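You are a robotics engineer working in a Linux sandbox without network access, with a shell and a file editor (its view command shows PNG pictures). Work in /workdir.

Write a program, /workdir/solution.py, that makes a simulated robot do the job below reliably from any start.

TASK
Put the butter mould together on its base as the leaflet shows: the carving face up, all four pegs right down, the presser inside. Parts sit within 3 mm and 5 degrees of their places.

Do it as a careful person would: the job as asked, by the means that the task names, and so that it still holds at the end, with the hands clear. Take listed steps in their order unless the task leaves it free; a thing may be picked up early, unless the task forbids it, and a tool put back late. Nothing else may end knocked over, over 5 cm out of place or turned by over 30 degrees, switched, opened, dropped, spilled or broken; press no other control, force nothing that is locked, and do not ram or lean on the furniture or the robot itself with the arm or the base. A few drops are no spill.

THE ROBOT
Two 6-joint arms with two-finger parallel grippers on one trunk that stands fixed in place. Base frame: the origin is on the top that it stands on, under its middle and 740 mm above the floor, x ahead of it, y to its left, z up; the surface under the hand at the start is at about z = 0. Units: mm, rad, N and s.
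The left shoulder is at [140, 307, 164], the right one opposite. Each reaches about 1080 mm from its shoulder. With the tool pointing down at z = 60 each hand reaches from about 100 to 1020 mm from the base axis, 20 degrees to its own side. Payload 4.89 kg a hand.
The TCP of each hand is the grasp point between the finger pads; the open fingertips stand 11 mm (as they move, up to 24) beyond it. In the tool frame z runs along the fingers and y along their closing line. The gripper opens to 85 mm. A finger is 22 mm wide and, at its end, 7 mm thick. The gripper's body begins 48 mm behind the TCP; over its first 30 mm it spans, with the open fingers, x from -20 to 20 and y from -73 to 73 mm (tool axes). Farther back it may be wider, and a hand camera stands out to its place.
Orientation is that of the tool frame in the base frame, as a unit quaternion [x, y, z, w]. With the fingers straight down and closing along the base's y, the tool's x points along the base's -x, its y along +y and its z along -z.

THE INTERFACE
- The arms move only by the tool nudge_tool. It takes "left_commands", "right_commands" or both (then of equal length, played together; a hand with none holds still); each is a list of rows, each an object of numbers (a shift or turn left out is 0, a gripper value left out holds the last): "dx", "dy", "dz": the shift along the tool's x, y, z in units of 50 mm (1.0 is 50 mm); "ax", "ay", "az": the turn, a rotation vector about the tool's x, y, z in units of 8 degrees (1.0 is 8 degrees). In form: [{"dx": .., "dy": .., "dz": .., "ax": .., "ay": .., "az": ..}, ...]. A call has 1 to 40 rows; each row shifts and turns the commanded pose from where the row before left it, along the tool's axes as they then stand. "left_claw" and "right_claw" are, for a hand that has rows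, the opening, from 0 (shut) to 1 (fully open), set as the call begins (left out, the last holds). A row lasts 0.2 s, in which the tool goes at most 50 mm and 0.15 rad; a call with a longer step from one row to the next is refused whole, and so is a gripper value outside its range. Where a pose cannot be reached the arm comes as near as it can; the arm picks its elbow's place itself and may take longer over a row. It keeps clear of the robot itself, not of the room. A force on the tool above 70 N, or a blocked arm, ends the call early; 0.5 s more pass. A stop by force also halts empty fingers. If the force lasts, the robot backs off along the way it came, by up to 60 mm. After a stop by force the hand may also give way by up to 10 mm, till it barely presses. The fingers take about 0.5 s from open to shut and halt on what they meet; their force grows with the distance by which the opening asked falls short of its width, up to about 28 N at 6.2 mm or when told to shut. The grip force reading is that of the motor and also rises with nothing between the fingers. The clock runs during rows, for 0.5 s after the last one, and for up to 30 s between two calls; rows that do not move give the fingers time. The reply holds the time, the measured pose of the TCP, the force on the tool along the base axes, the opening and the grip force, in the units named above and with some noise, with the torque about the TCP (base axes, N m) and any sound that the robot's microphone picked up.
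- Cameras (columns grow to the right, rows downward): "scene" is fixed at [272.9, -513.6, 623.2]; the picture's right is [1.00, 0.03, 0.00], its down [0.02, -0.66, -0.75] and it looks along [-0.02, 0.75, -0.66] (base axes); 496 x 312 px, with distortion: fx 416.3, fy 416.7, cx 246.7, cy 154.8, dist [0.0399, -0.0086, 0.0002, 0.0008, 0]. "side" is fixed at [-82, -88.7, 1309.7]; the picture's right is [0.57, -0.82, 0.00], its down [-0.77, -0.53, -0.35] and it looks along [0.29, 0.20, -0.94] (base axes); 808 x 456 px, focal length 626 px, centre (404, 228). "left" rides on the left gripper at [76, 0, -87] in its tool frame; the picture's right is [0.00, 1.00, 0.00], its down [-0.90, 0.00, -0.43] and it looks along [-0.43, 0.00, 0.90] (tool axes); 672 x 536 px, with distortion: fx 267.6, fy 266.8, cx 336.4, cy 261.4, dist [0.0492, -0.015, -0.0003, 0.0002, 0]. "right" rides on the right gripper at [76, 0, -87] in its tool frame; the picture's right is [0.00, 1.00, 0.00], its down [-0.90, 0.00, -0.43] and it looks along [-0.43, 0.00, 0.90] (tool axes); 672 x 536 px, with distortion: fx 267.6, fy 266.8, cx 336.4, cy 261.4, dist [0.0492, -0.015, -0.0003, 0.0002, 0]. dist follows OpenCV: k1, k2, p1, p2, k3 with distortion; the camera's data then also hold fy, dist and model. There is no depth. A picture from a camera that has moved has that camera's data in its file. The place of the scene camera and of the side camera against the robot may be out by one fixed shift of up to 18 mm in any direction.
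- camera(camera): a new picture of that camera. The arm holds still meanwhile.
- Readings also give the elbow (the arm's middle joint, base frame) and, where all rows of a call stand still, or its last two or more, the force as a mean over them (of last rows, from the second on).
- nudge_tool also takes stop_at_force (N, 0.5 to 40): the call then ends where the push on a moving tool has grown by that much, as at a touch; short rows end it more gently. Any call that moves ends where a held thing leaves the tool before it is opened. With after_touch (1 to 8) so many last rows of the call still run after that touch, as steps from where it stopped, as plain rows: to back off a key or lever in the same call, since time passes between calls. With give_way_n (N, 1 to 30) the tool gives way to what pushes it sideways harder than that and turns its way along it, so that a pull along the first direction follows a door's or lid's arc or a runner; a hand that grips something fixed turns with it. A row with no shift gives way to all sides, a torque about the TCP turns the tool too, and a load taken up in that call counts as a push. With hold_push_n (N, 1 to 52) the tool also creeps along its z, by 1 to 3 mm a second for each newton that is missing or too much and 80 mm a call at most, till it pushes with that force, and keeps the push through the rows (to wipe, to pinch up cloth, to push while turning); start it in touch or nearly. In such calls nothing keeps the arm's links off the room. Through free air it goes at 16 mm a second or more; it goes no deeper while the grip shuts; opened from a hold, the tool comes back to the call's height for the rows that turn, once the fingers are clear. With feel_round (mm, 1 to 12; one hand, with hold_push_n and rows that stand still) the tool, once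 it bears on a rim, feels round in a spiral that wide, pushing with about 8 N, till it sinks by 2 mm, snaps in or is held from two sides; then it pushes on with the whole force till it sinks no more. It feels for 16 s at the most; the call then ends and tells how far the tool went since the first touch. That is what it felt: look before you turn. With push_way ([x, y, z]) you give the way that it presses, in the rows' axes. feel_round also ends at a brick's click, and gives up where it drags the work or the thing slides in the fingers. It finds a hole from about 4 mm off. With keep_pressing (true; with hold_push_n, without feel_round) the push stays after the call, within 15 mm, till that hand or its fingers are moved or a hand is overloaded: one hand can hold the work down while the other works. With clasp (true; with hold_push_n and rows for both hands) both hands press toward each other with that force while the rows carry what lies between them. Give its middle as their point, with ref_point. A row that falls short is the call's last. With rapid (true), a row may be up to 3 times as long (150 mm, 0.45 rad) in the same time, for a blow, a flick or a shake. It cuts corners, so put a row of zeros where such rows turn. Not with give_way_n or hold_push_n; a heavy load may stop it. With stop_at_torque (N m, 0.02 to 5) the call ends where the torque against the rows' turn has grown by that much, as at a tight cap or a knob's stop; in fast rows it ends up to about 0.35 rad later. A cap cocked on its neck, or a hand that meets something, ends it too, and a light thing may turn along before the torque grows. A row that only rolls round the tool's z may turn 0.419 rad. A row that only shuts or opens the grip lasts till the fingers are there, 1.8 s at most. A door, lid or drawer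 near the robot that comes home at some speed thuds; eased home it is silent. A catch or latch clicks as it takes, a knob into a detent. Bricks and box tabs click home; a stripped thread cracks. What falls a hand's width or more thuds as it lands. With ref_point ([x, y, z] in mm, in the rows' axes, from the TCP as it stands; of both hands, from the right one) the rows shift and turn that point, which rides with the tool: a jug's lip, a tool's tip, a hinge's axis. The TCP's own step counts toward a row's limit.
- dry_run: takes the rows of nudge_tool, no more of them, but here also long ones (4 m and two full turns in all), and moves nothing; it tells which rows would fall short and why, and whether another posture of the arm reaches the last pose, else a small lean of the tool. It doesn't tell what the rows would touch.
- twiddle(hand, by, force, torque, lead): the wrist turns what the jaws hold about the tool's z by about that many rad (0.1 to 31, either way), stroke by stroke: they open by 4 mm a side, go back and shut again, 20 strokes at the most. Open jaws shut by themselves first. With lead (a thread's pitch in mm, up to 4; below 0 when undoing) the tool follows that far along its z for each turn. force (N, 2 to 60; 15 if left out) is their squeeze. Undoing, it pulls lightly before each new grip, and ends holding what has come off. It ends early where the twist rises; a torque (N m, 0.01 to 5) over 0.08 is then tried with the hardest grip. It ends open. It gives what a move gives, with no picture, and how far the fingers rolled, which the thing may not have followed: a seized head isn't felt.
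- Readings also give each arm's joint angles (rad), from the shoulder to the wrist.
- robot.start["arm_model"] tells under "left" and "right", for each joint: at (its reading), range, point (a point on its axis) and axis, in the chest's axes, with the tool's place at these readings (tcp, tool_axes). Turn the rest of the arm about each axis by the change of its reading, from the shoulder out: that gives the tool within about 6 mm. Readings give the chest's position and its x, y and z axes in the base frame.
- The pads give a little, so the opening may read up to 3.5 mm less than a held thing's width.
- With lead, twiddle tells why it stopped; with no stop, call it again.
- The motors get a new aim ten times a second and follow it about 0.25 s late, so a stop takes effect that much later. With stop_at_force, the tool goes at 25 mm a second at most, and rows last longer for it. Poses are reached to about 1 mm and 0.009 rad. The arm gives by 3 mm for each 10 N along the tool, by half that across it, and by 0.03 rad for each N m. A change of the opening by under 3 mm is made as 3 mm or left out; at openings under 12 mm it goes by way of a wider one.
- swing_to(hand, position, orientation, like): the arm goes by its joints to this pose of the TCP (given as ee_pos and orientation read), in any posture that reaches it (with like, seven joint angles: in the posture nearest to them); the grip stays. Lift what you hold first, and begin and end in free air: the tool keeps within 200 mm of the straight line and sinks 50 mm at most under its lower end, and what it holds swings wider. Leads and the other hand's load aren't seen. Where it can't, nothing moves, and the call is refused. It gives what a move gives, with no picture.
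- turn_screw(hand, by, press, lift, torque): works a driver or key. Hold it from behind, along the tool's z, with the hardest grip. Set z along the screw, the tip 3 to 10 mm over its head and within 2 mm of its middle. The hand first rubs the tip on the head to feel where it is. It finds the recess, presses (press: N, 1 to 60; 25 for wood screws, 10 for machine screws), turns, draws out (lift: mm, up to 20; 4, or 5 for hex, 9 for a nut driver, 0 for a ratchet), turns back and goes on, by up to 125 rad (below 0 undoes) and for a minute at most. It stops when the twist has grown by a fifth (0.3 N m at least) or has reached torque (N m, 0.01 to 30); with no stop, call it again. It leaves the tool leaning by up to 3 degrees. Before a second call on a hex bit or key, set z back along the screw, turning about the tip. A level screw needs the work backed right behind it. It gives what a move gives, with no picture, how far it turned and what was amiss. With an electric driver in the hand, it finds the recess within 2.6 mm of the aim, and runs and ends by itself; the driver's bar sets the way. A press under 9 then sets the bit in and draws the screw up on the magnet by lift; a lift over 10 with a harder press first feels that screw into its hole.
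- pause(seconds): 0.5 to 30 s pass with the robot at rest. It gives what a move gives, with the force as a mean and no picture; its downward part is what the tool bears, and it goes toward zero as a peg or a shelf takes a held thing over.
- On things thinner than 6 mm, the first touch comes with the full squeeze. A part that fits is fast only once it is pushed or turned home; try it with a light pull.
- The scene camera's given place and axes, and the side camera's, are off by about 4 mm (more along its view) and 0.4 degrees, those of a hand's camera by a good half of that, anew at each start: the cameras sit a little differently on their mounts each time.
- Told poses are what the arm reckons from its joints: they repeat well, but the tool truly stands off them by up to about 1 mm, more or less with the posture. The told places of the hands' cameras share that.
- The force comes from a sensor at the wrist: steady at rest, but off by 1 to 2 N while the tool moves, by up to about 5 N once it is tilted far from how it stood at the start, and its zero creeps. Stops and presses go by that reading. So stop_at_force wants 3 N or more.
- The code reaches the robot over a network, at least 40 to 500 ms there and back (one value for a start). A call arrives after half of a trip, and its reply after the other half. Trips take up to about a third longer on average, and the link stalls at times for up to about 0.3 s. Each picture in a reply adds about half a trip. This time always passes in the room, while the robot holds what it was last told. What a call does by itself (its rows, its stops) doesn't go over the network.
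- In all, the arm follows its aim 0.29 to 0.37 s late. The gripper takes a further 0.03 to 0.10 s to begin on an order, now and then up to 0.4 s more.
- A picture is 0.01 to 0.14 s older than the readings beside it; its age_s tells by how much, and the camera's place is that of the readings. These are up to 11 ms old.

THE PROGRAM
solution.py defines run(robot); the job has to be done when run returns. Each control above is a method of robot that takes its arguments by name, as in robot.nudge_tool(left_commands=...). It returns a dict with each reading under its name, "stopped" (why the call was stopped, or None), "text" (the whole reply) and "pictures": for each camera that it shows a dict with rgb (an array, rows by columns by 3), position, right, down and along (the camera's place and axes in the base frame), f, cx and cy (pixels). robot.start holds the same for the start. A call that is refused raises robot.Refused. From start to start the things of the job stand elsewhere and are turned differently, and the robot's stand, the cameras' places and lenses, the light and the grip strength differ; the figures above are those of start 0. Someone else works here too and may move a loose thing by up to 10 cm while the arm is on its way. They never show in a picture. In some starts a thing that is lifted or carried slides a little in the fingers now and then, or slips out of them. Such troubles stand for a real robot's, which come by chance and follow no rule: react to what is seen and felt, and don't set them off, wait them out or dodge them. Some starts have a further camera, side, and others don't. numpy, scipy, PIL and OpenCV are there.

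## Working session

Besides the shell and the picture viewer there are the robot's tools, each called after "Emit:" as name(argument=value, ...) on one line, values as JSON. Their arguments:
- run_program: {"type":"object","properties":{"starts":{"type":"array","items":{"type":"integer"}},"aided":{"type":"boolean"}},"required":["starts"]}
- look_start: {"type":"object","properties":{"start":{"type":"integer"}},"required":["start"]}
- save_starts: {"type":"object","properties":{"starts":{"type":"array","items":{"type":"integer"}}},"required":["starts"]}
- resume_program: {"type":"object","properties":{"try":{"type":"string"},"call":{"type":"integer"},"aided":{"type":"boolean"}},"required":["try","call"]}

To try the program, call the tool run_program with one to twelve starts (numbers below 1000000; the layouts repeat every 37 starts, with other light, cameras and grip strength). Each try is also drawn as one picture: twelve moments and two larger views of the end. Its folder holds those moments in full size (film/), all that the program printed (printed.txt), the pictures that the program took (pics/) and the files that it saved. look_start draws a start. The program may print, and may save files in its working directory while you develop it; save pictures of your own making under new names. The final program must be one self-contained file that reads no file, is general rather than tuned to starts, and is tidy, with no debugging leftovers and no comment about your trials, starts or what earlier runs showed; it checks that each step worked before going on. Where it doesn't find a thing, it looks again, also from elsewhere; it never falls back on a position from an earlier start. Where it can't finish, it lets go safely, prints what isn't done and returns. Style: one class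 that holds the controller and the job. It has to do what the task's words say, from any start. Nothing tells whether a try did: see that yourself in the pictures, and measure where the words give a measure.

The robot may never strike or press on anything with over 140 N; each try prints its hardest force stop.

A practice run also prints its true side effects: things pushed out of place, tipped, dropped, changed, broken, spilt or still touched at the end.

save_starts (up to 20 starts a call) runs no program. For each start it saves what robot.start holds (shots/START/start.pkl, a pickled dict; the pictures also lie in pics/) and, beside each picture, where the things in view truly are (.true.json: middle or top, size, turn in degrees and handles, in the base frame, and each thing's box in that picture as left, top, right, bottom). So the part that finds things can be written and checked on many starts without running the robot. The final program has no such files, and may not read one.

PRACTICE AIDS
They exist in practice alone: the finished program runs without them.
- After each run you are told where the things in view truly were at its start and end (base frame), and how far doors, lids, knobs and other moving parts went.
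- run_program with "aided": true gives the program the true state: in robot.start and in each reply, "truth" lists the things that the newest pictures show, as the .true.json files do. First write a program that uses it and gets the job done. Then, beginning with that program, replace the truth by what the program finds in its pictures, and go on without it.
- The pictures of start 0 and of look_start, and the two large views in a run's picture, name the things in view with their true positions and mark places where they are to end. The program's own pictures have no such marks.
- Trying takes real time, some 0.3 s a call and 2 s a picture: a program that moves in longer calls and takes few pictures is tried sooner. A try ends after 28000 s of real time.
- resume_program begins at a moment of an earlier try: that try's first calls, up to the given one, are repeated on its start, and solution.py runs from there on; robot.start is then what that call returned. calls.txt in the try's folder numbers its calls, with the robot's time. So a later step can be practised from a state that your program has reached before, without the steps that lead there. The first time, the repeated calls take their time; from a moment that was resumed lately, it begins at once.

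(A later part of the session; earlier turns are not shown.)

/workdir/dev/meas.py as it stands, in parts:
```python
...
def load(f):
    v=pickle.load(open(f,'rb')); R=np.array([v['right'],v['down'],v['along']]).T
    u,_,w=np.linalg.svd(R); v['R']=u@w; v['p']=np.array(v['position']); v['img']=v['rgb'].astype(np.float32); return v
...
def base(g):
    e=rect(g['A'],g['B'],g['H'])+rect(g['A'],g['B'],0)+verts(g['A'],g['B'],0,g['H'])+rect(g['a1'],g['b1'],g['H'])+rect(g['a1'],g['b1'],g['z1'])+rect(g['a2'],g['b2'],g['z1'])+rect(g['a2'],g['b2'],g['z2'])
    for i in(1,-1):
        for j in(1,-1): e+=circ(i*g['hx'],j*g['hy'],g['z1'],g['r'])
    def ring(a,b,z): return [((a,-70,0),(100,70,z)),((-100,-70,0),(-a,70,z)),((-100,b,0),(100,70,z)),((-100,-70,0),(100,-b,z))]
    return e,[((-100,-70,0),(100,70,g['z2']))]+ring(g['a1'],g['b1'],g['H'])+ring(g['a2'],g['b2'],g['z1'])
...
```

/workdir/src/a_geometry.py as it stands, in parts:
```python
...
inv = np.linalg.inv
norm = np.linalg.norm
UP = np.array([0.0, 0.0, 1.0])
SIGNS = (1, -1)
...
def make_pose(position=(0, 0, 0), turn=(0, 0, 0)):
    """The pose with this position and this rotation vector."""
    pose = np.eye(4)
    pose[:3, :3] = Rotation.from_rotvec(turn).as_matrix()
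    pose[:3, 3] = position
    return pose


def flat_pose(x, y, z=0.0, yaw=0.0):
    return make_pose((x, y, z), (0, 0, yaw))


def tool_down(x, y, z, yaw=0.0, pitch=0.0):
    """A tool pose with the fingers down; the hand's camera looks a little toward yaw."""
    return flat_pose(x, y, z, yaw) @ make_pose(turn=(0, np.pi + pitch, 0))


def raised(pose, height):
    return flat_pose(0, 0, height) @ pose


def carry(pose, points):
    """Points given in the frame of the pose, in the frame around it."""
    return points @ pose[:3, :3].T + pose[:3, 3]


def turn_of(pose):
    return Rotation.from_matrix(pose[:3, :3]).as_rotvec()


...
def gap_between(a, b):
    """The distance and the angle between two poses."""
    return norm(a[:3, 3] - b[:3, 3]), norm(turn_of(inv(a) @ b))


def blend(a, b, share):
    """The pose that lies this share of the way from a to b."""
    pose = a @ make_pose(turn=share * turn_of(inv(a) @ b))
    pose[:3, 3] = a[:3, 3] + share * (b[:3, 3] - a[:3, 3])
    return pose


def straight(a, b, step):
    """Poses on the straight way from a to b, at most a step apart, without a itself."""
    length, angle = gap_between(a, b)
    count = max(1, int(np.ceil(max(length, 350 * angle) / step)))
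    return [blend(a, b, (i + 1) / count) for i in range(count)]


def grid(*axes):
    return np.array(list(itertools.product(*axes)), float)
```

```bash
cd /workdir; cat > src/b_parts.py <<'EOF'

# ---------------------------------------------------------------------------------------------
# The things on the table: solid boxes for clearance and hiding, edges for measuring

def box(x, y, z):
    """A box given by three ranges; a single number stands for plus and minus that."""
    low, high = np.array([(-r, r) if np.isscalar(r) else r for r in (x, y, z)], float).T
    return make_pose((low + high) / 2), (high - low) / 2


def line(a, b, spacing=3.0):
    """Rows of point, direction and radius (none) along a straight edge."""
    a, b = np.array(a, float), np.array(b, float)
    length = norm(b - a)
    count = max(2, int(length / spacing))
    shares = np.linspace(2, length - 2, count) / length
    return np.c_[a + shares[:, None] * (b - a), np.tile((b - a) / length, (count, 1)), np.zeros(count)]


def rim(half_x, half_y, z, spacing=3.0):
    corners = [(half_x, half_y, z), (-half_x, half_y, z), (-half_x, -half_y, z), (half_x, -half_y, z)]
    return np.vstack([line(corners[i - 1], corners[i], spacing) for i in range(4)])


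def circle(x, y, z, radius, count=20):
    angles = np.arange(count) * 2 * np.pi / count
    cos, sin, zero = np.cos(angles), np.sin(angles), np.zeros(count)
    return np.c_[x + radius * cos, y + radius * sin, z + zero, -sin, cos, zero, zero]


def flanks(low, high, radius, spacing=2.0):
    """The two outlines of an upright cylinder, which depend on where it is seen from."""
    axis = line((0, 0, low), (0, 0, high), spacing)
    return np.vstack([axis + [0, 0, 0, 0, 0, 0, sign * radius] for sign in SIGNS])


def slab_edges(half_x, half_y, height, spacing=3.0):
    posts = [line((x, y, 0), (x, y, height)) for x, y in grid((half_x, -half_x), (half_y, -half_y))]
    return np.vstack([rim(half_x, half_y, 0, spacing), rim(half_x, half_y, height, spacing), *posts])


def board_edges(half_profile):
    profile = half_profile + [(-x, z) for x, z in reversed(half_profile)]
    edges = []
    for (x0, z0), (x1, z1) in zip(profile, profile[1:] + profile[:1]):
        edges += [line((x0, y, z0), (x1, y, z1)) for y in (8, -8)] + [line((x0, -8, z0), (x0, 8, z0), 2)]
    return np.vstack(edges)


def frame_boxes(inner_x, inner_y, height):
    """The base's material round a recess."""
    return ([box(x, 70, (0, height)) for x in ((inner_x, 100), (-100, -inner_x))]
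            + [box(100, y, (0, height)) for y in ((inner_y, 70), (-70, -inner_y))])


POCKET_Z, SEAT_Z, BOARD_HEIGHT, PEG_SHAFT = 18.0, 22.0, 55.0, 62.0
HOLE_RADIUS = 4.6
HOLES = grid((63, -63), (38, -38))
BLOCK_HOLES = (-75, -25, 25, 75)
LEAFLET_LEAN = make_pose(turn=(-np.radians(28), 0, 0))

KINDS = {
    "base": Record(
        height=26,
        boxes=[box(100, 70, (0, POCKET_Z)), *frame_boxes(71.8, 46.8, 26), *frame_boxes(55.2, 30.2, SEAT_Z)],
        edges=np.vstack([slab_edges(100, 70, 26, 4), rim(71.8, 46.8, 26), rim(55.2, 30.2, SEAT_Z),
                         *(circle(x, y, SEAT_Z, HOLE_RADIUS) for x, y in HOLES)])),
    "plate": Record(
        height=14, width=59, tips_at=5.5, slides=(0, 15, -15, 30, -30),
        boxes=[box(54.5, 29.5, (0, 14))],
        edges=slab_edges(54.5, 29.5, 14)),
    "end board": Record(
        height=BOARD_HEIGHT, width=16, tips_at=32, slides=(0, 15, -15),
        boxes=[box(46, 8, (0, 27.3)), box(29.5, 8, (0, BOARD_HEIGHT))],
        edges=np.vstack([board_edges([(46, 0), (46, 27.3), (29.5, 27.3), (29.5, BOARD_HEIGHT)]),
                         *(circle(x, 0, 27.3, HOLE_RADIUS) for x in (38, -38))])),
    "side board": Record(
        height=BOARD_HEIGHT, width=16, tips_at=32, slides=(0, 20, -20, 40, -40),
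        boxes=[box(54.5, 8, (0, BOARD_HEIGHT)), box(71, 8, (27.7, BOARD_HEIGHT))],
        edges=np.vstack([board_edges([(54.5, 0), (54.5, 27.7), (71, 27.7), (71, BOARD_HEIGHT)]),
                         *(circle(x, 0, BOARD_HEIGHT, HOLE_RADIUS) for x in (63, -63))])),
    "peg": Record(
        height=81, width=15, tips_at=PEG_SHAFT + 3, slides=None,
        boxes=[box(2.8, 2.8, (0, PEG_SHAFT)), box(6, 6, (PEG_SHAFT, 81))],
        edges=np.vstack([flanks(3, PEG_SHAFT, 4), flanks(PEG_SHAFT, 79, 7.5)])),
    "presser": Record(
        height=84, width=31, tips_at=58, slides=None,
        boxes=[box(54, 29, (0, 12)), box(8, 8, (12, 58)), box(14, 14, (58, 84))],
        edges=np.vstack([slab_edges(54, 29, 12), flanks(24, 52, 9)])),
    "peg block": Record(
        height=36,
        boxes=[box(100, 25, (0, 36))],
        edges=slab_edges(100, 25, 36, 4)),
    "leaflet": Record(
        height=265,
        boxes=[(LEAFLET_LEAN @ make_pose((0, 25, 149)), np.array([210, 25, 149.0])),
               box(210, (50, 195), (0, 100)), box(210, (135, 195), (0, 265))]),
}
ROOM = [box((690, 900), 2000, 2000), box(2000, (850, 1000), 2000)]


def solid_of(things):
    """The boxes of these things in the base frame."""
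    return [(thing.pose @ pose, half) for thing in things for pose, half in KINDS[thing.kind].boxes]


def box_distance(points, boxes):
    """How far each point is outside the nearest box (negative inside)."""
    nearest = np.full(points.shape[:-1], 1e3)
    for pose, half in boxes:
        excess = np.abs((points - pose[:3, 3]) @ pose[:3, :3]) - half
        nearest = np.minimum(nearest, norm(np.maximum(excess, 0), axis=-1) + np.minimum(excess.max(-1), 0))
    return nearest


def seats(kind):
    """Where the leaflet puts parts of this kind, in the frame of the mould's base."""
    return {
        "plate": [flat_pose(0, 0, POCKET_Z)],
        "end board": [flat_pose(63.2 * sign, 0, SEAT_Z, np.pi / 2) for sign in SIGNS],
        "side board": [flat_pose(0, 38.1 * sign, SEAT_Z) for sign in SIGNS],
        "peg": [flat_pose(x, y, SEAT_Z + BOARD_HEIGHT - PEG_SHAFT) for x, y in HOLES],
        "presser": [flat_pose(0, 0, POCKET_Z + KINDS["plate"].height)],
    }[kind]

EOF
cat > src/c_arms.py <<'EOF'

# ---------------------------------------------------------------------------------------------
# The arms: kinematics and a body of capsules. The left arm is the mirror image of the right.

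HANDS = ("left", "right")
OTHER = {"left": "right", "right": "left"}
MIRROR = {"left": np.array([1.0, -1.0, 1.0]), "right": np.ones(3)}
SHOULDER = np.array([60.0, -420.0, 164.0])
UPPER_ARM, FOREARM, SIDE_STEP, WRIST_STEP, TOOL_LENGTH = 425.0, 392.0, 134.0, 100.0, 242.0
JOINT_LOW = np.array([-2.9, -1.5, 0.3, -1.0, 0.5, -3.0])
JOINT_HIGH = np.array([2.9, 1.9, 2.8, 3.6, 2.6, 3.0])
JOINT_LEVER = np.array([800.0, 800.0, 550.0, 350.0, 300.0, 130.0])
FULL_OPENING = 85.0

LINK_RADII = np.array([60, 60, 50, 55, 38, 40, 40, 40, 38, 20, 20, 15, 12.0])
COLUMN, SHOULDER_LINK, UPPER_LINK, FORE_LINK, WRIST_LINKS, HAND_LINKS = 0, 1, 2, 4, (5, 6, 7), range(8, 13)
HAND_CAPSULES = np.array([[(0, 0, -140), (0, 0, -85)], [(80, -5, -98), (80, 5, -98)],
                          [(0, -55, -60), (0, 55, -60)], [(0, -58, -25), (0, 58, -25)],
                          [(0, -45, 5), (0, 45, 5)]], float)
MAST = np.array([[(0, 0, 100), (-190, 0, 1000)], [(0, 0, 0), (0, 0, 20)], [(-85, 0, 100), (45, 0, 100)]], float)
MAST_RADII = np.array([17.0, 50.0, 30.0])
OWN_PAIRS = np.array(
    [(a, b, 45) for a in WRIST_LINKS for b in (COLUMN, SHOULDER_LINK, UPPER_LINK)]
    + [(a, b, 35) for a in HAND_LINKS for b in (COLUMN, SHOULDER_LINK, UPPER_LINK)]
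    + [(a, FORE_LINK, 15) for a in HAND_LINKS])
PARKS = [np.array([turn, -0.3, 1.1, 0.8, np.pi / 2, 0.0]) for turn in (-0.8, -1.57, 0.0, -2.2, -2.8)]


def arm_body(hand, joints):
    """The tool poses and the links' end points for rows of six joint angles."""
    turn, lift, bend, wrist, swing, roll = np.atleast_2d(joints).T[:, :, None]
    out = np.hstack([np.cos(turn), np.sin(turn), 0 * turn])
    side = np.cross(UP, out)
    upper = np.sin(lift) * out + np.cos(lift) * UP
    fore = np.sin(lift + bend) * out + np.cos(lift + bend) * UP
    step = np.cos(lift + bend - wrist) * out - np.sin(lift + bend - wrist) * UP
    z = np.cos(swing) * side + np.sin(swing) * np.cross(side, step)
    x = -np.cos(roll) * step - np.sin(roll) * np.cross(z, step)
    foot = SHOULDER + 0 * out
    elbow = foot + UPPER_ARM * upper
    first = elbow + FOREARM * fore
    second = first + SIDE_STEP * side
    third = second + WRIST_STEP * step
    links = np.array([
        (foot - 160 * UP, foot + 20 * UP), (foot + 38 * side, foot + 158 * side),
        (foot + 138 * side, foot + 138 * side + 400 * upper), (elbow + 27 * side, elbow + 147 * side),
        (elbow + 7 * side + 10 * fore, first + 7 * side), (first - 13 * side, first + 127 * side),
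        (second - 10 * step, second + 110 * step), (third - 20 * z, third + 100 * z)])
    mirror = MIRROR[hand]
    tools = np.tile(np.eye(4), (len(x), 1, 1))
    tools[:, :3] = np.stack([x * mirror, np.cross(z * mirror, x * mirror), z * mirror,
                             (third + TOOL_LENGTH * z) * mirror], axis=2)
    hand_links = ride(tools, HAND_CAPSULES.reshape(-1, 3)).reshape(len(x), -1, 2, 3)
    return tools, np.concatenate([links.transpose(2, 0, 1, 3) * mirror, hand_links], axis=1)


def ride(tools, points):
    """Points of the tool frame in the base frame, for each of many tool poses."""
    return points @ tools[:, :3, :3].transpose(0, 2, 1) + tools[:, None, :3, 3]


def solve_arm(hand, pose):
    """The elbow-up joint angles for a tool pose; not numbers where it is out of reach."""
    x, z, place = (pose[:3, i] * MIRROR[hand] for i in (0, 2, 3))
    wrist = place - TOOL_LENGTH * z - SHOULDER
    reach = norm(wrist[:2])
    if reach < SIDE_STEP + 15:
        return np.full(6, np.nan)
    turn = np.arctan2(wrist[1], wrist[0]) - np.arcsin(SIDE_STEP / reach)
    turn = (turn + np.pi) % (2 * np.pi) - np.pi
    out = np.array([np.cos(turn), np.sin(turn), 0])
    side = np.cross(UP, out)
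    step = np.cross(z, side)
    step /= max(norm(step), 1e-9)
    ahead, above = (wrist - WRIST_STEP * step) @ np.c_[out, UP]
    cosine = (ahead ** 2 + above ** 2 - UPPER_ARM ** 2 - FOREARM ** 2) / (2 * UPPER_ARM * FOREARM)
    if abs(cosine) > 1:
        return np.full(6, np.nan)
    bend = np.arccos(cosine)
    lift = np.arctan2(ahead, above) - np.arctan2(FOREARM * np.sin(bend), UPPER_ARM + FOREARM * cosine)
    return np.array([turn, lift, bend, lift + bend - np.arctan2(-step[2], step @ out),
                     np.arccos(z @ side), np.arctan2(np.cross(x, step) @ z, -x @ step)])


def segment_distance(first, second):
    """The distances between line segments, each given by its two end points."""
    u, v = first[..., 1, :] - first[..., 0, :], second[..., 1, :] - second[..., 0, :]
    w = first[..., 0, :] - second[..., 0, :]
    uu, uv, vv, uw, vw = ((a * b).sum(-1) for a, b in ((u, u), (u, v), (v, v), (u, w), (v, w)))
    s = np.clip((uv * vw - vv * uw) / np.maximum(uu * vv - uv * uv, 1e-6), 0, 1)
    t = np.clip((uv * s + vw) / np.maximum(vv, 1e-6), 0, 1)
    s = np.clip((uv * t - uw) / np.maximum(uu, 1e-6), 0, 1)
    return norm(w + s[..., None] * u - t[..., None] * v, axis=-1)


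def capsule_gap(first, first_radii, second, second_radii):
    """For each of many sets of capsules, the least gap to one fixed set."""
    distances = segment_distance(first[:, :, None], second[None, None])
    return (distances - first_radii[:, None] - second_radii).min((1, 2))


def tip_reach(opening):
    """How far the fingertips stand beyond the TCP."""
    return np.sqrt(57.5 ** 2 - (opening / 2 - 5.5) ** 2) - 33


def hand_balls(opening):
    """Rows of centre and radius that fill the gripper and its camera, in the tool frame."""
    tip, face = tip_reach(opening), opening / 2
    finger = np.vstack([
        grid((-8, 0, 8), [face + 3.5], [tip - 3.5], [3.5]),
        grid((-5, 5), [face + 6.5], tip - np.array([12, 22, 32]), [6.5]),
        grid((-6, 6), [face + 18], [tip - 46], [14]),
        grid((-5, 5), (32, 52), (-58, -80), [16])])
    body = [(0, 0, -70, 24), (0, 0, -110, 40), (76, 0, -98, 24), (50, 0, -105, 22), (-38, 0, -100, 20)]
    return np.vstack([finger, finger * [1, -1, 1, 1], body])


def part_balls(kind, grip):
    """Points on the edges of a part that lies at this pose in the tool frame."""
    points = carry(grip, KINDS[kind].edges[::5, :3])
    return np.c_[points, np.full(len(points), 0.0 if KINDS[kind].slides else 4.0)]


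def body_gap(hand, joints, other_joints, balls):
    """For rows of joint angles, the room left beyond what the arm must keep from the robot."""
    joints = np.atleast_2d(joints)
    tools, links = arm_body(hand, joints)
    other = arm_body(OTHER[hand], other_joints)[1][0]
    a, b, keep = OWN_PAIRS.T
    own = (segment_distance(links[:, a], links[:, b]) - LINK_RADII[a] - LINK_RADII[b] - keep).min(1)
    centres = np.repeat(ride(tools, balls[:, :3])[:, :, None], 2, axis=2)
    near = [COLUMN, SHOULDER_LINK, UPPER_LINK]
    carried = segment_distance(centres[:, :, None], links[:, None, near]) - LINK_RADII[near] - balls[:, 3:]
    return np.min([
        own, carried.min((1, 2)) - 5,
        capsule_gap(links[:, 1:], LINK_RADII[1:], other, LINK_RADII) - 40,
        capsule_gap(links[:, 1:], LINK_RADII[1:], MAST[:1], MAST_RADII[:1]) - 15,
        capsule_gap(centres, balls[:, 3], np.vstack([MAST, other]), np.r_[MAST_RADII, LINK_RADII]) - 5,
        500 * np.minimum(joints - JOINT_LOW, JOINT_HIGH - joints).min(1)], axis=0)


def room_gap(hand, joints, balls, boxes):
    """For rows of joint angles, the least gap to the boxes and the height of the lowest ball."""
    tools, links = arm_body(hand, joints)
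    arm = slice(SHOULDER_LINK, HAND_LINKS[0])
    shares = np.linspace(0, 1, 8)[:, None]
    spine = links[:, arm, :1] * (1 - shares) + links[:, arm, 1:] * shares
    centres = ride(tools, balls[:, :3])
    arm_gap = (box_distance(spine, boxes).min(2) - LINK_RADII[arm]).min(1)
    hand_gap = (box_distance(centres, boxes) - balls[:, 3]).min(1)
    return np.minimum(arm_gap, hand_gap), (centres[..., 2] - balls[:, 3]).min(1)


def joint_line(start, goal, step=25.0):
    count = int(np.abs(goal - start) @ JOINT_LEVER / step) + 2
    return np.linspace(start, goal, count)


def find_way(start, goal, spare):
    """Joint waypoints from start to goal along which spare(joints) stays positive, or None.

    An end that is tight already may be left or reached by a way that gets no tighter."""
    ends = np.array([start, goal])
    slack = np.minimum(spare(ends) - 1, 0)

    def is_open(a, b):
        joints = joint_line(a, b)
        away = np.abs(joints[:, None] - ends) @ JOINT_LEVER
        return np.all(spare(joints) >= (slack * (away < 300)).min(1))

    if is_open(start, goal):
        return [start, goal]
    random = np.random.default_rng(0)
    vias = start + random.uniform(-0.2, 1.2, (300, 1)) * (goal - start)
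    vias[:, 0] += random.normal(0, 0.3, len(vias))
    vias[:, 1:3] += random.normal(-0.15, 0.35, (len(vias), 2))
    vias[:, 3], vias[:, 4] = vias[:, 1] + vias[:, 2], np.pi / 2
    nodes = np.vstack([ends, vias[spare(vias) > 10][:60]])
    lengths = np.abs(nodes[:, None] - nodes) @ JOINT_LEVER + 150
    checked = set()
    for _ in range(150):
        distance, before = dijkstra(lengths, indices=0, return_predecessors=True)
        if np.isinf(distance[1]):
            break
        chain = [1]
        while chain[0]:
            chain.insert(0, before[chain[0]])
        for a, b in zip(chain, chain[1:]):
            if (a, b) not in checked and not is_open(nodes[a], nodes[b]):
                lengths[a, b] = lengths[b, a] = np.inf
                break
            checked.add((a, b))
        else:
            return list(nodes[chain])
    return None


def rows_along(start, poses):
    """The rows of nudge_tool that lead from one tool pose through the others."""
    rows = []
    for a, b in zip([start, *poses], poses):
        step = inv(a) @ b
        values = np.r_[step[:3, 3] / 50, np.degrees(turn_of(step)) / 8]
        rows.append(dict(zip(("dx", "dy", "dz", "ax", "ay", "az"), map(float, values))))
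    return rows

EOF
cat src/a_geometry.py src/b_parts.py src/c_arms.py > dev/core.py
cat > dev/t1.py <<'EOF'
import sys,pickle,time; sys.path[:0]=['.','dev']
from core import *
np.set_printoptions(suppress=True,linewidth=200,precision=3)
r=np.random.default_rng(0)
for h in HANDS:
    e=[]
    for i in range(300):
        q=r.uniform(JOINT_LOW,JOINT_HIGH); T=arm_body(h,q)[0][0]; q2=solve_arm(h,T); e.append(np.abs(q-q2).max())
    print(h,np.mean(np.array(e)<1e-6))
st=pickle.load(open('shots/5/start.pkl','rb'))
for h in HANDS:
    q=np.delete(st[h+'_joint angles'],2); T=arm_body(h,q)[0][0]; print(T,st[h+'_ee_pos'],Rotation.from_quat(st[h+'_orientation']).as_matrix())
print(tool_down(1,2,3,0,0.2))
t=time.time(); Q=r.uniform(JOINT_LOW,JOINT_HIGH,(100,6)); b=hand_balls(30); body_gap('left',Q,PARKS[0],b); print(time.time()-t); room_gap('left',Q,b,ROOM*15); print(time.time()-t)
for p in PARKS: print(arm_body('right',p)[0][0][:3,3],body_gap('right',p,PARKS[0],b),room_gap('left',p,hand_balls(85),ROOM))
EOF
python dev/t1.py
```

```text
left 0.6766666666666666
right 0.6866666666666666
[[ -1.      0.     -0.002 627.123]
 [  0.      1.     -0.    348.989]
 [  0.002  -0.     -1.    285.36 ]
 [  0.      0.      0.      1.   ]] [627.3, 348.9, 285.7] [[-1.  0.  0.]
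 [ 0.  1.  0.]
 [ 0.  0. -1.]]
[[ -1.      0.004  -0.001 608.105]
 [  0.004   1.      0.002 -97.394]
 [  0.001   0.002  -1.    260.944]
 [  0.      0.      0.      1.   ]] [607.9, -97.4, 260.7] [[-1.     0.004 -0.002]
 [ 0.004  1.     0.002]
 [ 0.002  0.002 -1.   ]]
[[-0.98   0.    -0.199  1.   ]
 [ 0.     1.     0.     2.   ]
 [ 0.199  0.    -0.98   3.   ]
 [ 0.     0.     0.     1.   ]]
0.014780521392822266
0.03398942947387695
[ 334.209 -510.003  601.127] [96.197] (array([269.317]), array([590.113]))
[ 194.204 -675.501  601.127] [96.197] (array([116.499]), array([590.113]))
[ 315.607 -286.     601.127] [96.197] (array([316.393]), array([590.113]))
[  17.913 -705.517  601.127] [96.197] (array([90.028]), array([590.113]))
[-135.951 -631.883  601.127] [50.] (array([145.102]), array([590.113]))
```

```bash
cd /workdir; cat > dev/t2.py <<'EOF'
import sys,pickle,time; sys.path[:0]=['.','dev']
from core import *
np.set_printoptions(suppress=True,linewidth=200,precision=2)
M=np.array([[0,1,0],[-0.9032,0,-0.4292],[-0.4292,0,0.9032]]).T
for s in range(0,37,2):
    st=pickle.load(open(f'shots/{s}/start.pkl','rb')); o=[]
    for h in HANDS:
        R=Rotation.from_quat(st[h+'_orientation']).as_matrix(); p=st['pictures'][h]
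        C=np.array([p['right'],p['down'],p['along']]).T
        T=arm_body(h,np.delete(st[h+'_joint angles'],2))[0][0]
        o+=[p['position']-(st[h+'_ee_pos']+R@[75.6,0,-87.1]),np.degrees(Rotation.from_matrix(R.T@C@M.T).as_rotvec()),T[:3,3]-st[h+'_ee_pos']]
    print(s,*o, p['f'],p['cx'],p['cy'])
print(st['arm_model']['right'])
print(st['text'][:1500])
EOF
python dev/t2.py
```

```text
0 [0.1 0.7 0.4] [0.06 0.03 0.02] [0.25 0.11 0.68] [ 0.37 -0.6  -1.85] [ 0.03  0.03 -0.02] [-0.26  0.18  0.47] 267.6 336.4 261.4
2 [ 0.17 -0.7   0.45] [-0.05  0.07  0.05] [0.41 0.31 0.49] [-0.8   0.45 -1.5 ] [-0.01 -0.    0.11] [ 0.39 -0.   -0.13] 267.6 336.4 261.4
4 [-0.8  0.7  0.3] [-0.08 -0.13 -0.01] [ 0.07  0.19 -0.12] [ 0.8   0.67 -1.8 ] [-0.09 -0.1  -0.02] [ 0.01  0.24 -0.66] 267.6 336.4 261.4
6 [0.5 0.6 0.8] [-0.01 -0.11  0.01] [-0.15  0.59  0.33] [ 0.3  -0.73 -1.8 ] [ 0.04 -0.11  0.04] [ 0.42 -0.15  0.44] 267.6 336.4 261.4
8 [-0.57 -0.7   0.65] [-0.07 -0.06  0.08] [ 0.04 -0.17  0.46] [-0.63  0.35 -1.35] [-0.1   0.03  0.04] [ 0.06 -0.65  0.88] 267.6 336.4 261.4
10 [-0.6   0.15  0.2 ] [ 0.02 -0.09 -0.05] [ 0.23  0.31 -0.2 ] [ 0.5  0.7 -1.5] [ 0.05 -0.07 -0.02] [-0.16  0.68 -0.4 ] 267.6 336.4 261.4
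12 [-0.43  0.7   0.25] [-0.01 -0.07  0.06] [-0.11 -0.34 -0.26] [ 0.67 -0.08 -1.55] [ 0.01 -0.08 -0.06] [ 0.62 -0.28  0.27] 267.6 336.4 261.4
14 [-0.07  0.48  0.35] [ 0.07 -0.1  -0.07] [ 0.16  0.19 -0.12] [ 0.67  0.1  -1.35] [ 0.12  0.04 -0.09] [-0.14  0.2  -0.68] 267.6 336.4 261.4
16 [ 0.4 -0.5  0.3] [-0.09 -0.15  0.01] [0.11 0.19 0.29] [-0.6 -0.6 -1.2] [-0.05 -0.17 -0.  ] [ 0.32 -0.21 -0.23] 267.6 336.4 261.4
18 [0.  0.7 0.4] [ 0.06 -0.05  0.04] [0.7  0.7  0.68] [ 0.77 -0.3  -1.75] [ 0.04 -0.    0.06] [ 0.23 -0.13 -0.77] 267.6 336.4 261.4
20 [0.4 0.4 0.8] [-0.01 -0.04  0.02] [-0.18 -0.24  0.75] [ 0.1 -0.8 -2.1] [-0.01 -0.09  0.02] [ 0.23  0.01 -0.05] 267.6 336.4 261.4
22 [-0.4 -0.6  0.6] [ 0.14 -0.03 -0.02] [-0.29  0.24  0.28] [-0.7  0.6 -2.1] [ 0.14 -0.03 -0.04] [-0.26 -0.23 -0.67] 267.6 336.4 261.4
24 [-0.2   0.68  0.3 ] [-0.05 -0.18  0.01] [-0.66 -0.37  0.13] [ 0.7 -0.1 -1.7] [-0.06 -0.13  0.  ] [ 0.28 -0.01  0.15] 267.6 336.4 261.4
26 [ 0.1 -0.6  0.2] [-0.07 -0.18  0.03] [-0.28  0.15 -0.12] [-0.9  0.  -1.6] [-0.07 -0.12  0.02] [ 0.05 -0.22  0.74] 267.6 336.4 261.4
28 [-0.6 -0.5  0.3] [ 0.02 -0.04 -0.03] [-0.2  -0.05 -0.42] [-0.6  0.2 -1.3] [-0.02  0.02 -0.06] [-0.26 -0.61  0.45] 267.6 336.4 261.4
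30 [-1.   0.1  0.2] [ 0.06 -0.14  0.01] [-0.03  0.01  0.08] [ 0.07  0.65 -1.45] [ 0.01 -0.07 -0.02] [-0.13  0.27  0.09] 267.6 336.4 261.4
32 [ 0.33 -0.15  0.25] [ 0.05 -0.12 -0.04] [-0.25 -0.7  -0.54] [-0.1 -0.9 -1.5] [ 0.11 -0.13 -0.04] [ 0.08 -0.35  0.53] 267.6 336.4 261.4
34 [-0.2  0.5  0. ] [ 0.11 -0.09  0.02] [ 0.05  0.35 -0.95] [ 0.8   0.12 -1.3 ] [ 0.13 -0.11 -0.04] [ 0.16  0.58 -0.54] 267.6 336.4 261.4
36 [-0.7  -0.25  0.4 ] [-0.   -0.04 -0.12] [-0.46  0.02 -0.51] [ 0.   0.7 -1.4] [ 0.04 -0.04 -0.05] [ 0.03 -0.08  0.19] 267.6 336.4 261.4
{'at': [0.12444, 0.10821, 0.0, 1.65806, 1.76645, 1.57097, 0.12462], 'range': [[-2.96706, 2.96706], [-1.65806, 1.95477], [0.0, 0.0], [0.03491, 2.86234], [-1.15192, 4.76475], [-2.96706, 2.96706], [-3.05433, 3.05433]], 'point': [[60.0, -420.0, 0.0], [42.9, -283.1, 0.0], [42.9, -283.1, 0.0], [104.7, -407.4, 422.6], [486.2, -359.6, 346.4], [470.5, -233.6, 346.4], [569.7, -221.2, 246.4]], 'axis': [[0.0, 0.0, 1.0], [-0.1241, 0.9923, 0.0], [0.0, 0.0, 0.0], [-0.1241, 0.9923, 0.0], [0.1241, -0.9923, 0.0], [-0.9923, -0.1241, -0.0001], [0.0001, -0.0001, -1.0]], 'slides': [False, False, False, False, False, False, False], 'tcp': [569.7, -221.2, 104.4], 'tool_axes': [[-1.0, 0.0001, -0.0001], [0.0001, 1.0, -0.0001], [0.0001, -0.0001, -1.0]]}
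t: 0.0
left_ee_pos: [526.2, 194.0, 329.5]
left_orientation: [0.001, 1.0, 0.0, 0.0]
left_ft_force: [0.0, 0.0, 0.0]
left_wrist_torque: [0.0, 0.0, 0.0]
left_width: 85.2
left_grasp_force: 0.1
left_joint angles: [0.19, 0.021, 0.0, 1.595, 1.614, 1.571, 0.188]
left_elbow: [67.0, 411.0, 589.1]
right_ee_pos: [569.7, -221.4, 268.3]
right_orientation: [0.0, 1.0, 0.0, 0.0]
right_ft_force: [0.0, 0.0, 0.0]
right_wrist_torque: [0.0, 0.0, 0.0]
right_width: 85.2
right_grasp_force: 0.1
right_joint angles: [0.124, 0.108, 0.0, 1.658, 1.766, 1.571, 0.124]
right_elbow: [104.8, -407.1, 586.9]
chest position: [0.1, 0.2, 164.0]
chest axes: [[1.0, -0.0002, 0.0], [0.0002, 1.0, 0.0], [0.0, 0.0, 1.0]]
```

```bash
cd /workdir; df -h . /tmp; du -sh runs shots; cat runs/007*/calls.txt | head -20; ls runs/007*/pics | head; python - <<'EOF'
import re
s=open('src/c_arms.py').read()
s=s.replace("""    return np.min([
        own, carried.min((1, 2)) - 5,""","""    lift, bend, wrist = joints[:, 1:4].T
    ahead = UPPER_ARM * np.sin(lift) + FOREARM * np.sin(lift + bend) + WRIST_STEP * np.cos(lift + bend - wrist)
    return np.min([
        own, carried.min((1, 2)) - 5, ahead - 65,""")
open('src/c_arms.py','w').write(s)
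EOF
cat > src/f_motion.py <<'EOF'

# ---------------------------------------------------------------------------------------------
# The controller and the job

CRUISE_HEIGHT = 120.0
UNSEEN = [box((440, 900), 2000, (0, 275))]


class MouldBuilder:
    def __init__(self, robot):
        self.robot = robot
        self.state = robot.start
        self.aim = {hand: self.tool(hand) for hand in HANDS}
        self.mount = {hand: CAMERA_MOUNT.copy() for hand in HANDS}
        self.camera_bias = {
            hand: robot.start["pictures"][hand]["position"] - (self.tool(hand) @ CAMERA_MOUNT)[:3, 3]
            for hand in HANDS}
        self.load = {hand: None for hand in HANDS}
        self.things = []

    # Readings

    def tool(self, hand):
        turn = Rotation.from_quat(self.state[hand + "_orientation"]).as_rotvec()
        return make_pose(self.state[hand + "_ee_pos"], turn)

    def joints(self, hand):
        return np.delete(self.state[hand + "_joint angles"], 2)

    def opening(self, hand):
        return float(np.clip(self.state[hand + "_width"], 0, FULL_OPENING))

    def balls(self, hand):
        """The hand as it is now, with what it holds."""
        load = self.load[hand]
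        own = hand_balls(self.opening(hand))
        return own if load is None else np.vstack([own, part_balls(load.kind, load.grip)])

    def obstacles(self, *left_out):
        standing = [t for t in self.things if not any(t is u for u in (*left_out, *self.load.values()))]
        leaflet_seen = any(thing.kind == "leaflet" for thing in self.things)
        return ROOM + solid_of(standing) + ([] if leaflet_seen else UNSEEN)

    def look(self, hand):
        picture = self.robot.camera(camera=hand)["pictures"][hand]
        axes = Rotation.from_matrix(np.c_[picture["right"], picture["down"], picture["along"]])
        told = make_pose(picture["position"] - self.camera_bias[hand], axes.as_rotvec())
        tool = told @ inv(CAMERA_MOUNT)
        return Record(
            hand=hand, tool=tool, camera=tool @ self.mount[hand], rgb=np.asarray(picture["rgb"]),
            focal=np.array([picture["f"], picture.get("fy", picture["f"])]),
            centre=np.array([picture["cx"], picture["cy"]]) - 0.5, dist=picture.get("dist", np.zeros(5)),
            opening=self.opening(hand), joints={h: self.joints(h) for h in HANDS})

    # Moving

    def lead(self, hand, poses, opening=None, **options):
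        """Leads the tool through the poses, a row for each; tells whether it got to the last."""
        if opening is not None:
            options[hand + "_claw"] = float(np.clip(opening / FULL_OPENING, 0, 1))
        for first in range(0, len(poses), 40):
            batch = poses[first:first + 40]
            self.state = self.robot.nudge_tool(**{hand + "_commands": rows_along(self.aim[hand], batch)}, **options)
            length, angle = gap_between(batch[-1], self.tool(hand))
            if self.state["stopped"] or length > 8 or angle > 0.04:
                self.aim[hand] = self.tool(hand)
                return False
            self.aim[hand] = batch[-1]
        return True

    def move(self, hand, goal, step=40.0, **options):
        """A straight move with a short rest at its end."""
        return self.lead(hand, straight(self.aim[hand], goal, step) + [goal], **options)

    def follow(self, hand, way):
        """Moves along joint waypoints in rows that are as long as is allowed."""
        poses = [self.aim[hand]]
        for a, b in zip(way, way[1:]):
            joints = joint_line(a, b, 10.0)
            tools, kept = arm_body(hand, joints)[0], 0
            for i in range(1, len(tools)):
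                length, angle = gap_between(poses[-1], tools[i])
                if length > 36 or angle > 0.1 or np.abs(joints[i] - joints[kept]).max() > 0.12 or i == len(tools) - 1:
                    poses += straight(poses[-1], tools[i], 49)
                    kept = i
            poses.append(poses[-1])
        arrived = self.lead(hand, poses[1:])
        if arrived:
            self.aim[hand] = blend(self.aim[hand], self.tool(hand), 0.3)
        return arrived

    def way_to(self, hand, goal, other_joints):
        """A way for the arm that stays at cruising height and clear of everything."""
        balls, boxes = self.balls(hand), self.obstacles()

        def spare(joints):
            gap, lowest = room_gap(hand, joints, balls, boxes)
            return np.min([body_gap(hand, joints, other_joints, balls), gap - 15, lowest - CRUISE_HEIGHT + 5], axis=0)

        return find_way(self.joints(hand), goal, spare)

    def park(self, hand):
        for joints in PARKS:
            way = self.way_to(hand, joints, self.joints(OTHER[hand]))
            if way and self.follow(hand, way):
                return True
        return False

    def travel(self, hand, goal, beyond=()):
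        """Brings the tool to the goal; the other arm first makes room for that and the poses beyond."""
        other = OTHER[hand]
        needed = np.array([solve_arm(hand, pose) for pose in (goal, *beyond)])
        for index, rest in enumerate([self.joints(other), *PARKS]):
            if not body_gap(hand, needed, rest, self.balls(hand)).min() >= -2:
                continue
            aside = self.way_to(other, rest, self.joints(hand)) if index else []
            way = None if aside is None else self.way_to(hand, needed[0], rest)
            if way:
                return (not aside or self.follow(other, aside)) and self.follow(hand, way)
        return False

EOF
cat > dev/hook_survey.py <<'EOF'

import pickle
CAMERA_MOUNT = np.array([[0, -0.9032, -0.4292, 75.6], [1, 0, 0, 0], [0, -0.4292, 0.9032, -87.1], [0, 0, 0, 1]])
VIEWS=[(340,-380,350,90,0),(330,-100,350,90,10),(480,-150,350,170,-15),(230,-120,350,20,0),(330,-330,350,0,10),(200,-60,380,150,5)]
def run(robot):
    m=MouldBuilder(robot); out=[]
    for h in HANDS:
        a=m.aim[h]; m.move(h,raised(a,max(5,350-a[2,3])))
    for h in ('right','left'):
        s=MIRROR[h][1]
        m.park(OTHER[h])
        for x,y,z,yaw,pitch in VIEWS:
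            g=tool_down(x,s*y,z,s*np.radians(yaw),np.radians(pitch))
            ok=m.travel(h,g)
            print(h,ok,np.round(gap_between(g,m.tool(h)),3),m.state['t'],m.state['stopped'])
            out.append(m.look(h))
    pickle.dump(out,open('views.pkl','wb'))
EOF
cat src/a_geometry.py src/b_parts.py src/c_arms.py > dev/core.py
cat dev/core.py src/f_motion.py dev/hook_survey.py > solution.py
python - <<'EOF'
from solution import *
for x,y,z,yaw,pitch in VIEWS:
    q=solve_arm('right',tool_down(x,y,z,np.radians(yaw),np.radians(pitch))); print(q.round(2),[body_gap('right',q,p,hand_balls(85)).round() for p in PARKS],room_gap('right',q,hand_balls(85),ROOM+UNSEEN))
EOF
```

```text
Filesystem      Size  Used Avail Use% Mounted on
/dev/vda        252G  1.7G   80G   3% /
/dev/vda        252G  1.7G   80G   3% /
127M	runs
194M	shots
1 1.9 s nudge_tool
2 4.4 s nudge_tool
3 7.7 s nudge_tool
4 11.0 s nudge_tool
5 13.5 s nudge_tool
6 13.9 s camera
7 16.4 s nudge_tool
8 16.9 s camera
9 19.5 s nudge_tool
10 20.0 s camera
11 22.3 s nudge_tool
12 22.7 s camera
13 25.2 s nudge_tool
14 25.7 s camera
15 29.9 s nudge_tool
16 30.4 s camera
17 33.0 s nudge_tool
18 33.4 s camera
19 37.7 s nudge_tool
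20 38.1 s camera
000_left.json
000_left.png
000_right.json
000_right.png
000_scene.json
000_scene.png
000_side.json
000_side.png
008_right.json
008_right.png
[-0.35 -0.59  1.97  1.38  1.57 -1.92] [array([100.]), array([100.]), array([100.]), array([100.]), array([100.])] (array([82.93108756]), array([338.98579775]))
[ 0.63 -0.14  1.68  1.43  1.71 -0.93] [array([77.]), array([77.]), array([77.]), array([77.]), array([77.])] (array([88.5861882]), array([337.71076994]))
[ 0.25  0.1   1.42  1.28  1.46 -2.73] [array([107.]), array([107.]), array([107.]), array([107.]), array([107.])] (array([62.17128562]), array([337.17128562]))
[ 0.66 -0.42  1.89  1.47  1.57  0.31] [array([100.]), array([100.]), array([100.]), array([100.]), array([100.])] (array([195.06918382]), array([338.98579775]))
[-0.14 -0.46  1.88  1.24  1.6  -0.14] [array([98.]), array([98.]), array([98.]), array([98.]), array([98.])] (array([119.30423094]), array([337.71076994]))
[ 0.9  -0.29  1.74  1.46  1.66 -1.72] [array([94.]), array([94.]), array([94.]), array([94.]), array([94.])] (array([227.90605834]), array([368.31714561]))
```

Emit:
run_program(starts=[0,2,11], aided=true)

```text
start 0: the program ran to its end; ended at 64 s after 28 calls; force stops 0; side effects: none; picture: runs/009_start0/film.png
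truly, at the start (base frame, mm): mould base middle [276.0, 218.0, 13.0], turned 13.0 degrees; carved plate middle [19.0, 102.0, 7.0], turned 5.0 degrees; end board middle [140.0, 54.0, 28.0], turned 22.0 degrees; side board middle [276.0, 403.0, 28.0], turned -58.0 degrees; end board middle [115.0, 245.0, 28.0], turned -55.0 degrees; side board middle [414.0, 447.0, 28.0], turned 93.0 degrees; corner peg middle [334.0, 76.0, 49.0], turned -67.0 degrees; corner peg middle [353.0, 30.0, 49.0], turned -67.0 degrees; corner peg middle [373.0, -16.0, 49.0], turned -67.0 degrees; corner peg middle [392.0, -62.0, 49.0], turned -67.0 degrees; butter presser middle [164.0, -69.0, 42.0], turned 32.0 degrees; leaflet middle [549.0, 130.0, 133.0], turned -90.0 degrees; peg block middle [363.0, 7.0, 18.0], turned -67.0 degrees; butter paddle middle [430.0, 624.0, 7.0], turned 93.0 degrees; butter paddle middle [430.0, 738.0, 7.0], turned 86.0 degrees; buttermilk basin middle [550.0, -310.0, 43.0], turned -90.0 degrees
truly, at the end (base frame, mm): mould base middle [276.0, 218.0, 13.0], turned 13.0 degrees; carved plate middle [19.0, 102.0, 7.0], turned 5.0 degrees; end board middle [140.0, 54.0, 28.0], turned 22.0 degrees; side board middle [276.0, 403.0, 28.0], turned -58.0 degrees; end board middle [115.0, 245.0, 28.0], turned -55.0 degrees; side board middle [414.0, 447.0, 28.0], turned 93.0 degrees; corner peg middle [334.0, 76.0, 49.0], turned -67.0 degrees; corner peg middle [353.0, 30.0, 49.0], turned -67.0 degrees; corner peg middle [373.0, -16.0, 49.0], turned -67.0 degrees; corner peg middle [392.0, -62.0, 49.0], turned -67.0 degrees; butter presser middle [164.0, -69.0, 42.0], turned 32.0 degrees; peg block middle [363.0, 7.0, 18.0], turned -67.0 degrees
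right True [0.283 0.004] 10.1 None
right True [0.424 0.004] 12.9 None
right True [0.374 0.003] 16.8 None
right True [1.356 0.005] 22.7 None
right True [0.583 0.007] 25.0 None
right True [0.574 0.004] 30.5 None
left True [0.5   0.004] 43.1 None
left True [1.281 0.002] 45.8 None
left True [0.424 0.005] 49.7 None
left True [0.768 0.003] 55.6 None
left True [0.592 0.002] 57.9 None
left True [0.316 0.005] 63.4 None

start 2: the program ran to its end; ended at 72 s after 28 calls; force stops 0; side effects: none; picture: runs/009_start2/film.png
truly, at the start (base frame, mm): mould base middle [164.0, 2.0, 13.0], turned -101.0 degrees; carved plate middle [93.0, 287.0, 7.0], turned 170.0 degrees; end board middle [316.0, -2.0, 28.0], turned 147.0 degrees; side board middle [370.0, 94.0, 28.0], turned -170.0 degrees; end board middle [414.0, -166.0, 28.0], turned 96.0 degrees; side board middle [317.0, 238.0, 28.0], turned -115.0 degrees; corner peg middle [358.0, -129.0, 49.0], turned -95.0 degrees; corner peg middle [354.0, -178.0, 49.0], turned -95.0 degrees; corner peg middle [350.0, -228.0, 49.0], turned -95.0 degrees; corner peg middle [346.0, -278.0, 49.0], turned -95.0 degrees; butter presser middle [85.0, -247.0, 42.0], turned 13.0 degrees; buttermilk basin middle [600.0, -460.0, 43.0], turned -90.0 degrees; leaflet middle [592.0, 44.0, 133.0], turned -92.0 degrees; chicory canister middle [640.0, -780.0, 67.0], turned -82.0 degrees; cocoa canister middle [640.0, -905.0, 57.0], turned -96.0 degrees
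truly, at the end (base frame, mm): mould base middle [164.0, 2.0, 13.0], turned -101.0 degrees; carved plate middle [93.0, 287.0, 7.0], turned 170.0 degrees; end board middle [316.0, -2.0, 28.0], turned 147.0 degrees; side board middle [370.0, 94.0, 28.0], turned -170.0 degrees; end board middle [414.0, -166.0, 28.0], turned 96.0 degrees; side board middle [317.0, 238.0, 28.0], turned -115.0 degrees; corner peg middle [358.0, -129.0, 49.0], turned -95.0 degrees; corner peg middle [354.0, -178.0, 49.0], turned -95.0 degrees; corner peg middle [350.0, -228.0, 49.0], turned -95.0 degrees; corner peg middle [346.0, -278.0, 49.0], turned -95.0 degrees; butter presser middle [192.0, -303.0, 42.0], turned -19.0 degrees
right True [0.616 0.004] 11.7 None
right True [0.98  0.004] 15.0 None
right True [0.877 0.004] 19.6 None
right True [0.548 0.003] 26.0 None
right True [0.52  0.005] 28.9 None
right True [0.748 0.002] 35.0 None
left True [0.224 0.006] 48.4 None
left True [0.86  0.003] 51.7 None
left True [0.2   0.002] 56.2 None
left True [0.954 0.003] 62.7 None
left True [0.837 0.003] 65.6 None
left True [0.656 0.003] 71.7 None

start 11: the program ran to its end; ended at 70 s after 28 calls; force stops 0; side effects: none; picture: runs/009_start11/film.png
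truly, at the start (base frame, mm): mould base middle [166.0, -198.0, 13.0], turned -161.0 degrees; carved plate middle [232.0, 47.0, 7.0], turned 171.0 degrees; end board middle [418.0, -6.0, 28.0], turned -78.0 degrees; side board middle [346.0, -75.0, 28.0], turned -67.0 degrees; end board middle [580.0, -422.0, 28.0], turned -74.0 degrees; side board middle [379.0, 106.0, 28.0], turned 5.0 degrees; corner peg middle [436.0, -200.0, 49.0], turned -80.0 degrees; corner peg middle [444.0, -250.0, 49.0], turned -80.0 degrees; corner peg middle [452.0, -299.0, 49.0], turned -80.0 degrees; corner peg middle [461.0, -348.0, 49.0], turned -80.0 degrees; butter presser middle [221.0, -441.0, 42.0], turned 118.0 degrees; leaflet middle [628.0, -123.0, 133.0], turned -89.0 degrees; buttermilk basin middle [650.0, -610.0, 43.0], turned -90.0 degrees; peg block middle [448.0, -274.0, 18.0], turned -80.0 degrees; butter paddle middle [530.0, 324.0, 7.0], turned 93.0 degrees; chicory canister middle [690.0, -930.0, 67.0], turned -82.0 degrees
truly, at the end (base frame, mm): mould base middle [166.0, -198.0, 13.0], turned -161.0 degrees; carved plate middle [232.0, 47.0, 7.0], turned 171.0 degrees; end board middle [418.0, -6.0, 28.0], turned -78.0 degrees; side board middle [346.0, -75.0, 28.0], turned -67.0 degrees; end board middle [580.0, -422.0, 28.0], turned -74.0 degrees; side board middle [379.0, 106.0, 28.0], turned 5.0 degrees; corner peg middle [436.0, -200.0, 49.0], turned -80.0 degrees; corner peg middle [444.0, -250.0, 49.0], turned -80.0 degrees; corner peg middle [452.0, -299.0, 49.0], turned -80.0 degrees; corner peg middle [461.0, -348.0, 49.0], turned -80.0 degrees; butter presser middle [221.0, -441.0, 42.0], turned 118.0 degrees
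right True [1.118 0.003] 11.9 None
right True [0.9   0.006] 15.0 None
right True [0.755 0.004] 19.2 None
right True [0.458 0.003] 25.6 None
right True [0.592 0.003] 28.3 None
right True [0.806 0.006] 34.2 None
left True [0.283 0.003] 47.4 None
left True [0.458 0.002] 50.5 None
left True [0.735 0.004] 54.8 None
left True [0.831 0.003] 61.1 None
left True [0.51  0.005] 63.8 None
left True [0.583 0.004] 69.7 None
```

```bash
cd /workdir; cat > dev/mv.py <<'EOF'
import sys,pickle,cv2,numpy as np
V=pickle.load(open(sys.argv[1],'rb'))
ims=[cv2.resize(v.rgb[:440,:,::-1],None,fx=.72,fy=.72,interpolation=cv2.INTER_AREA) for v in V]
while len(ims)%3: ims.append(ims[0]*0)
cv2.imwrite('a.jpg',np.vstack([np.hstack(ims[i:i+3]) for i in range(0,len(ims),3)]),[1,88])
EOF
python dev/mv.py runs/009_start2/views.pkl
```

```text
(no output)
```

View /workdir/a.jpg

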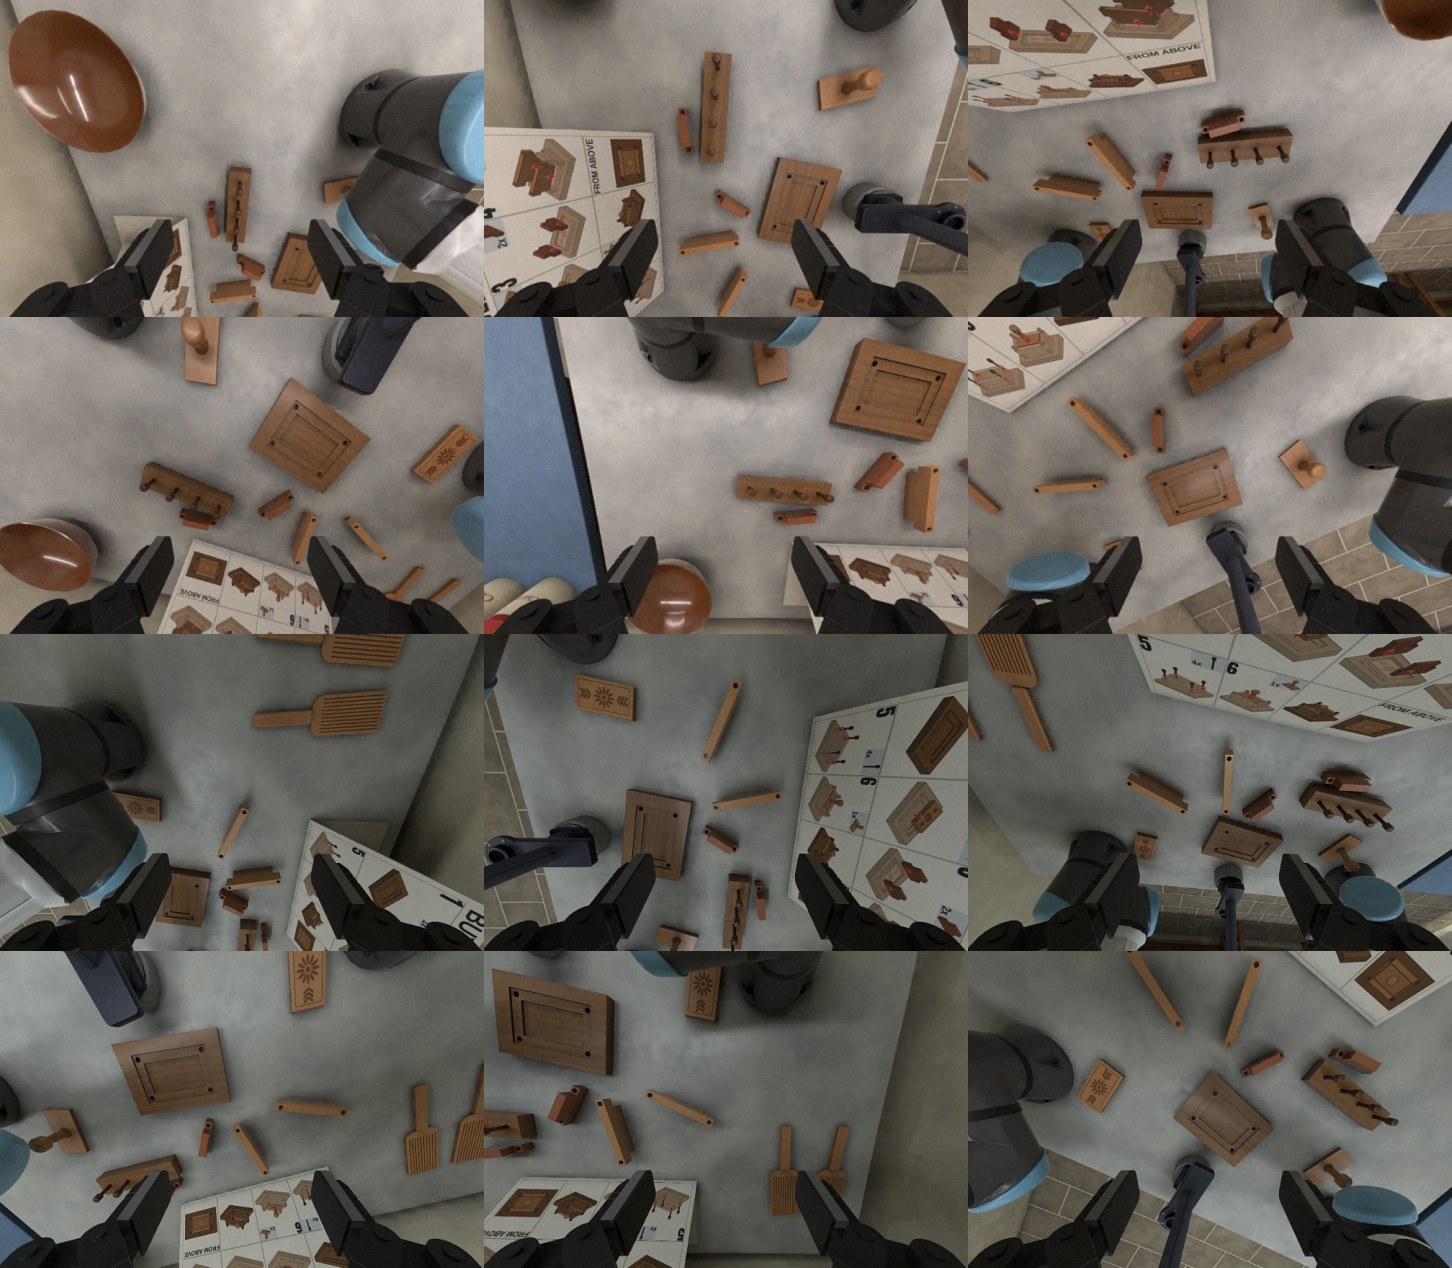

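```bash
cd /workdir; sed -i "s/            print(h,ok.*/            if not ok: print(h,'not reached',x,y)/" dev/hook_survey.py; cat dev/core.py src/f_motion.py dev/hook_survey.py > solution.py; tail -8 solution.py
```

```text
        s=MIRROR[h][1]
        m.park(OTHER[h])
        for x,y,z,yaw,pitch in VIEWS:
            g=tool_down(x,s*y,z,s*np.radians(yaw),np.radians(pitch))
            ok=m.travel(h,g)
            if not ok: print(h,'not reached',x,y)
            out.append(m.look(h))
    pickle.dump(out,open('views.pkl','wb'))
```

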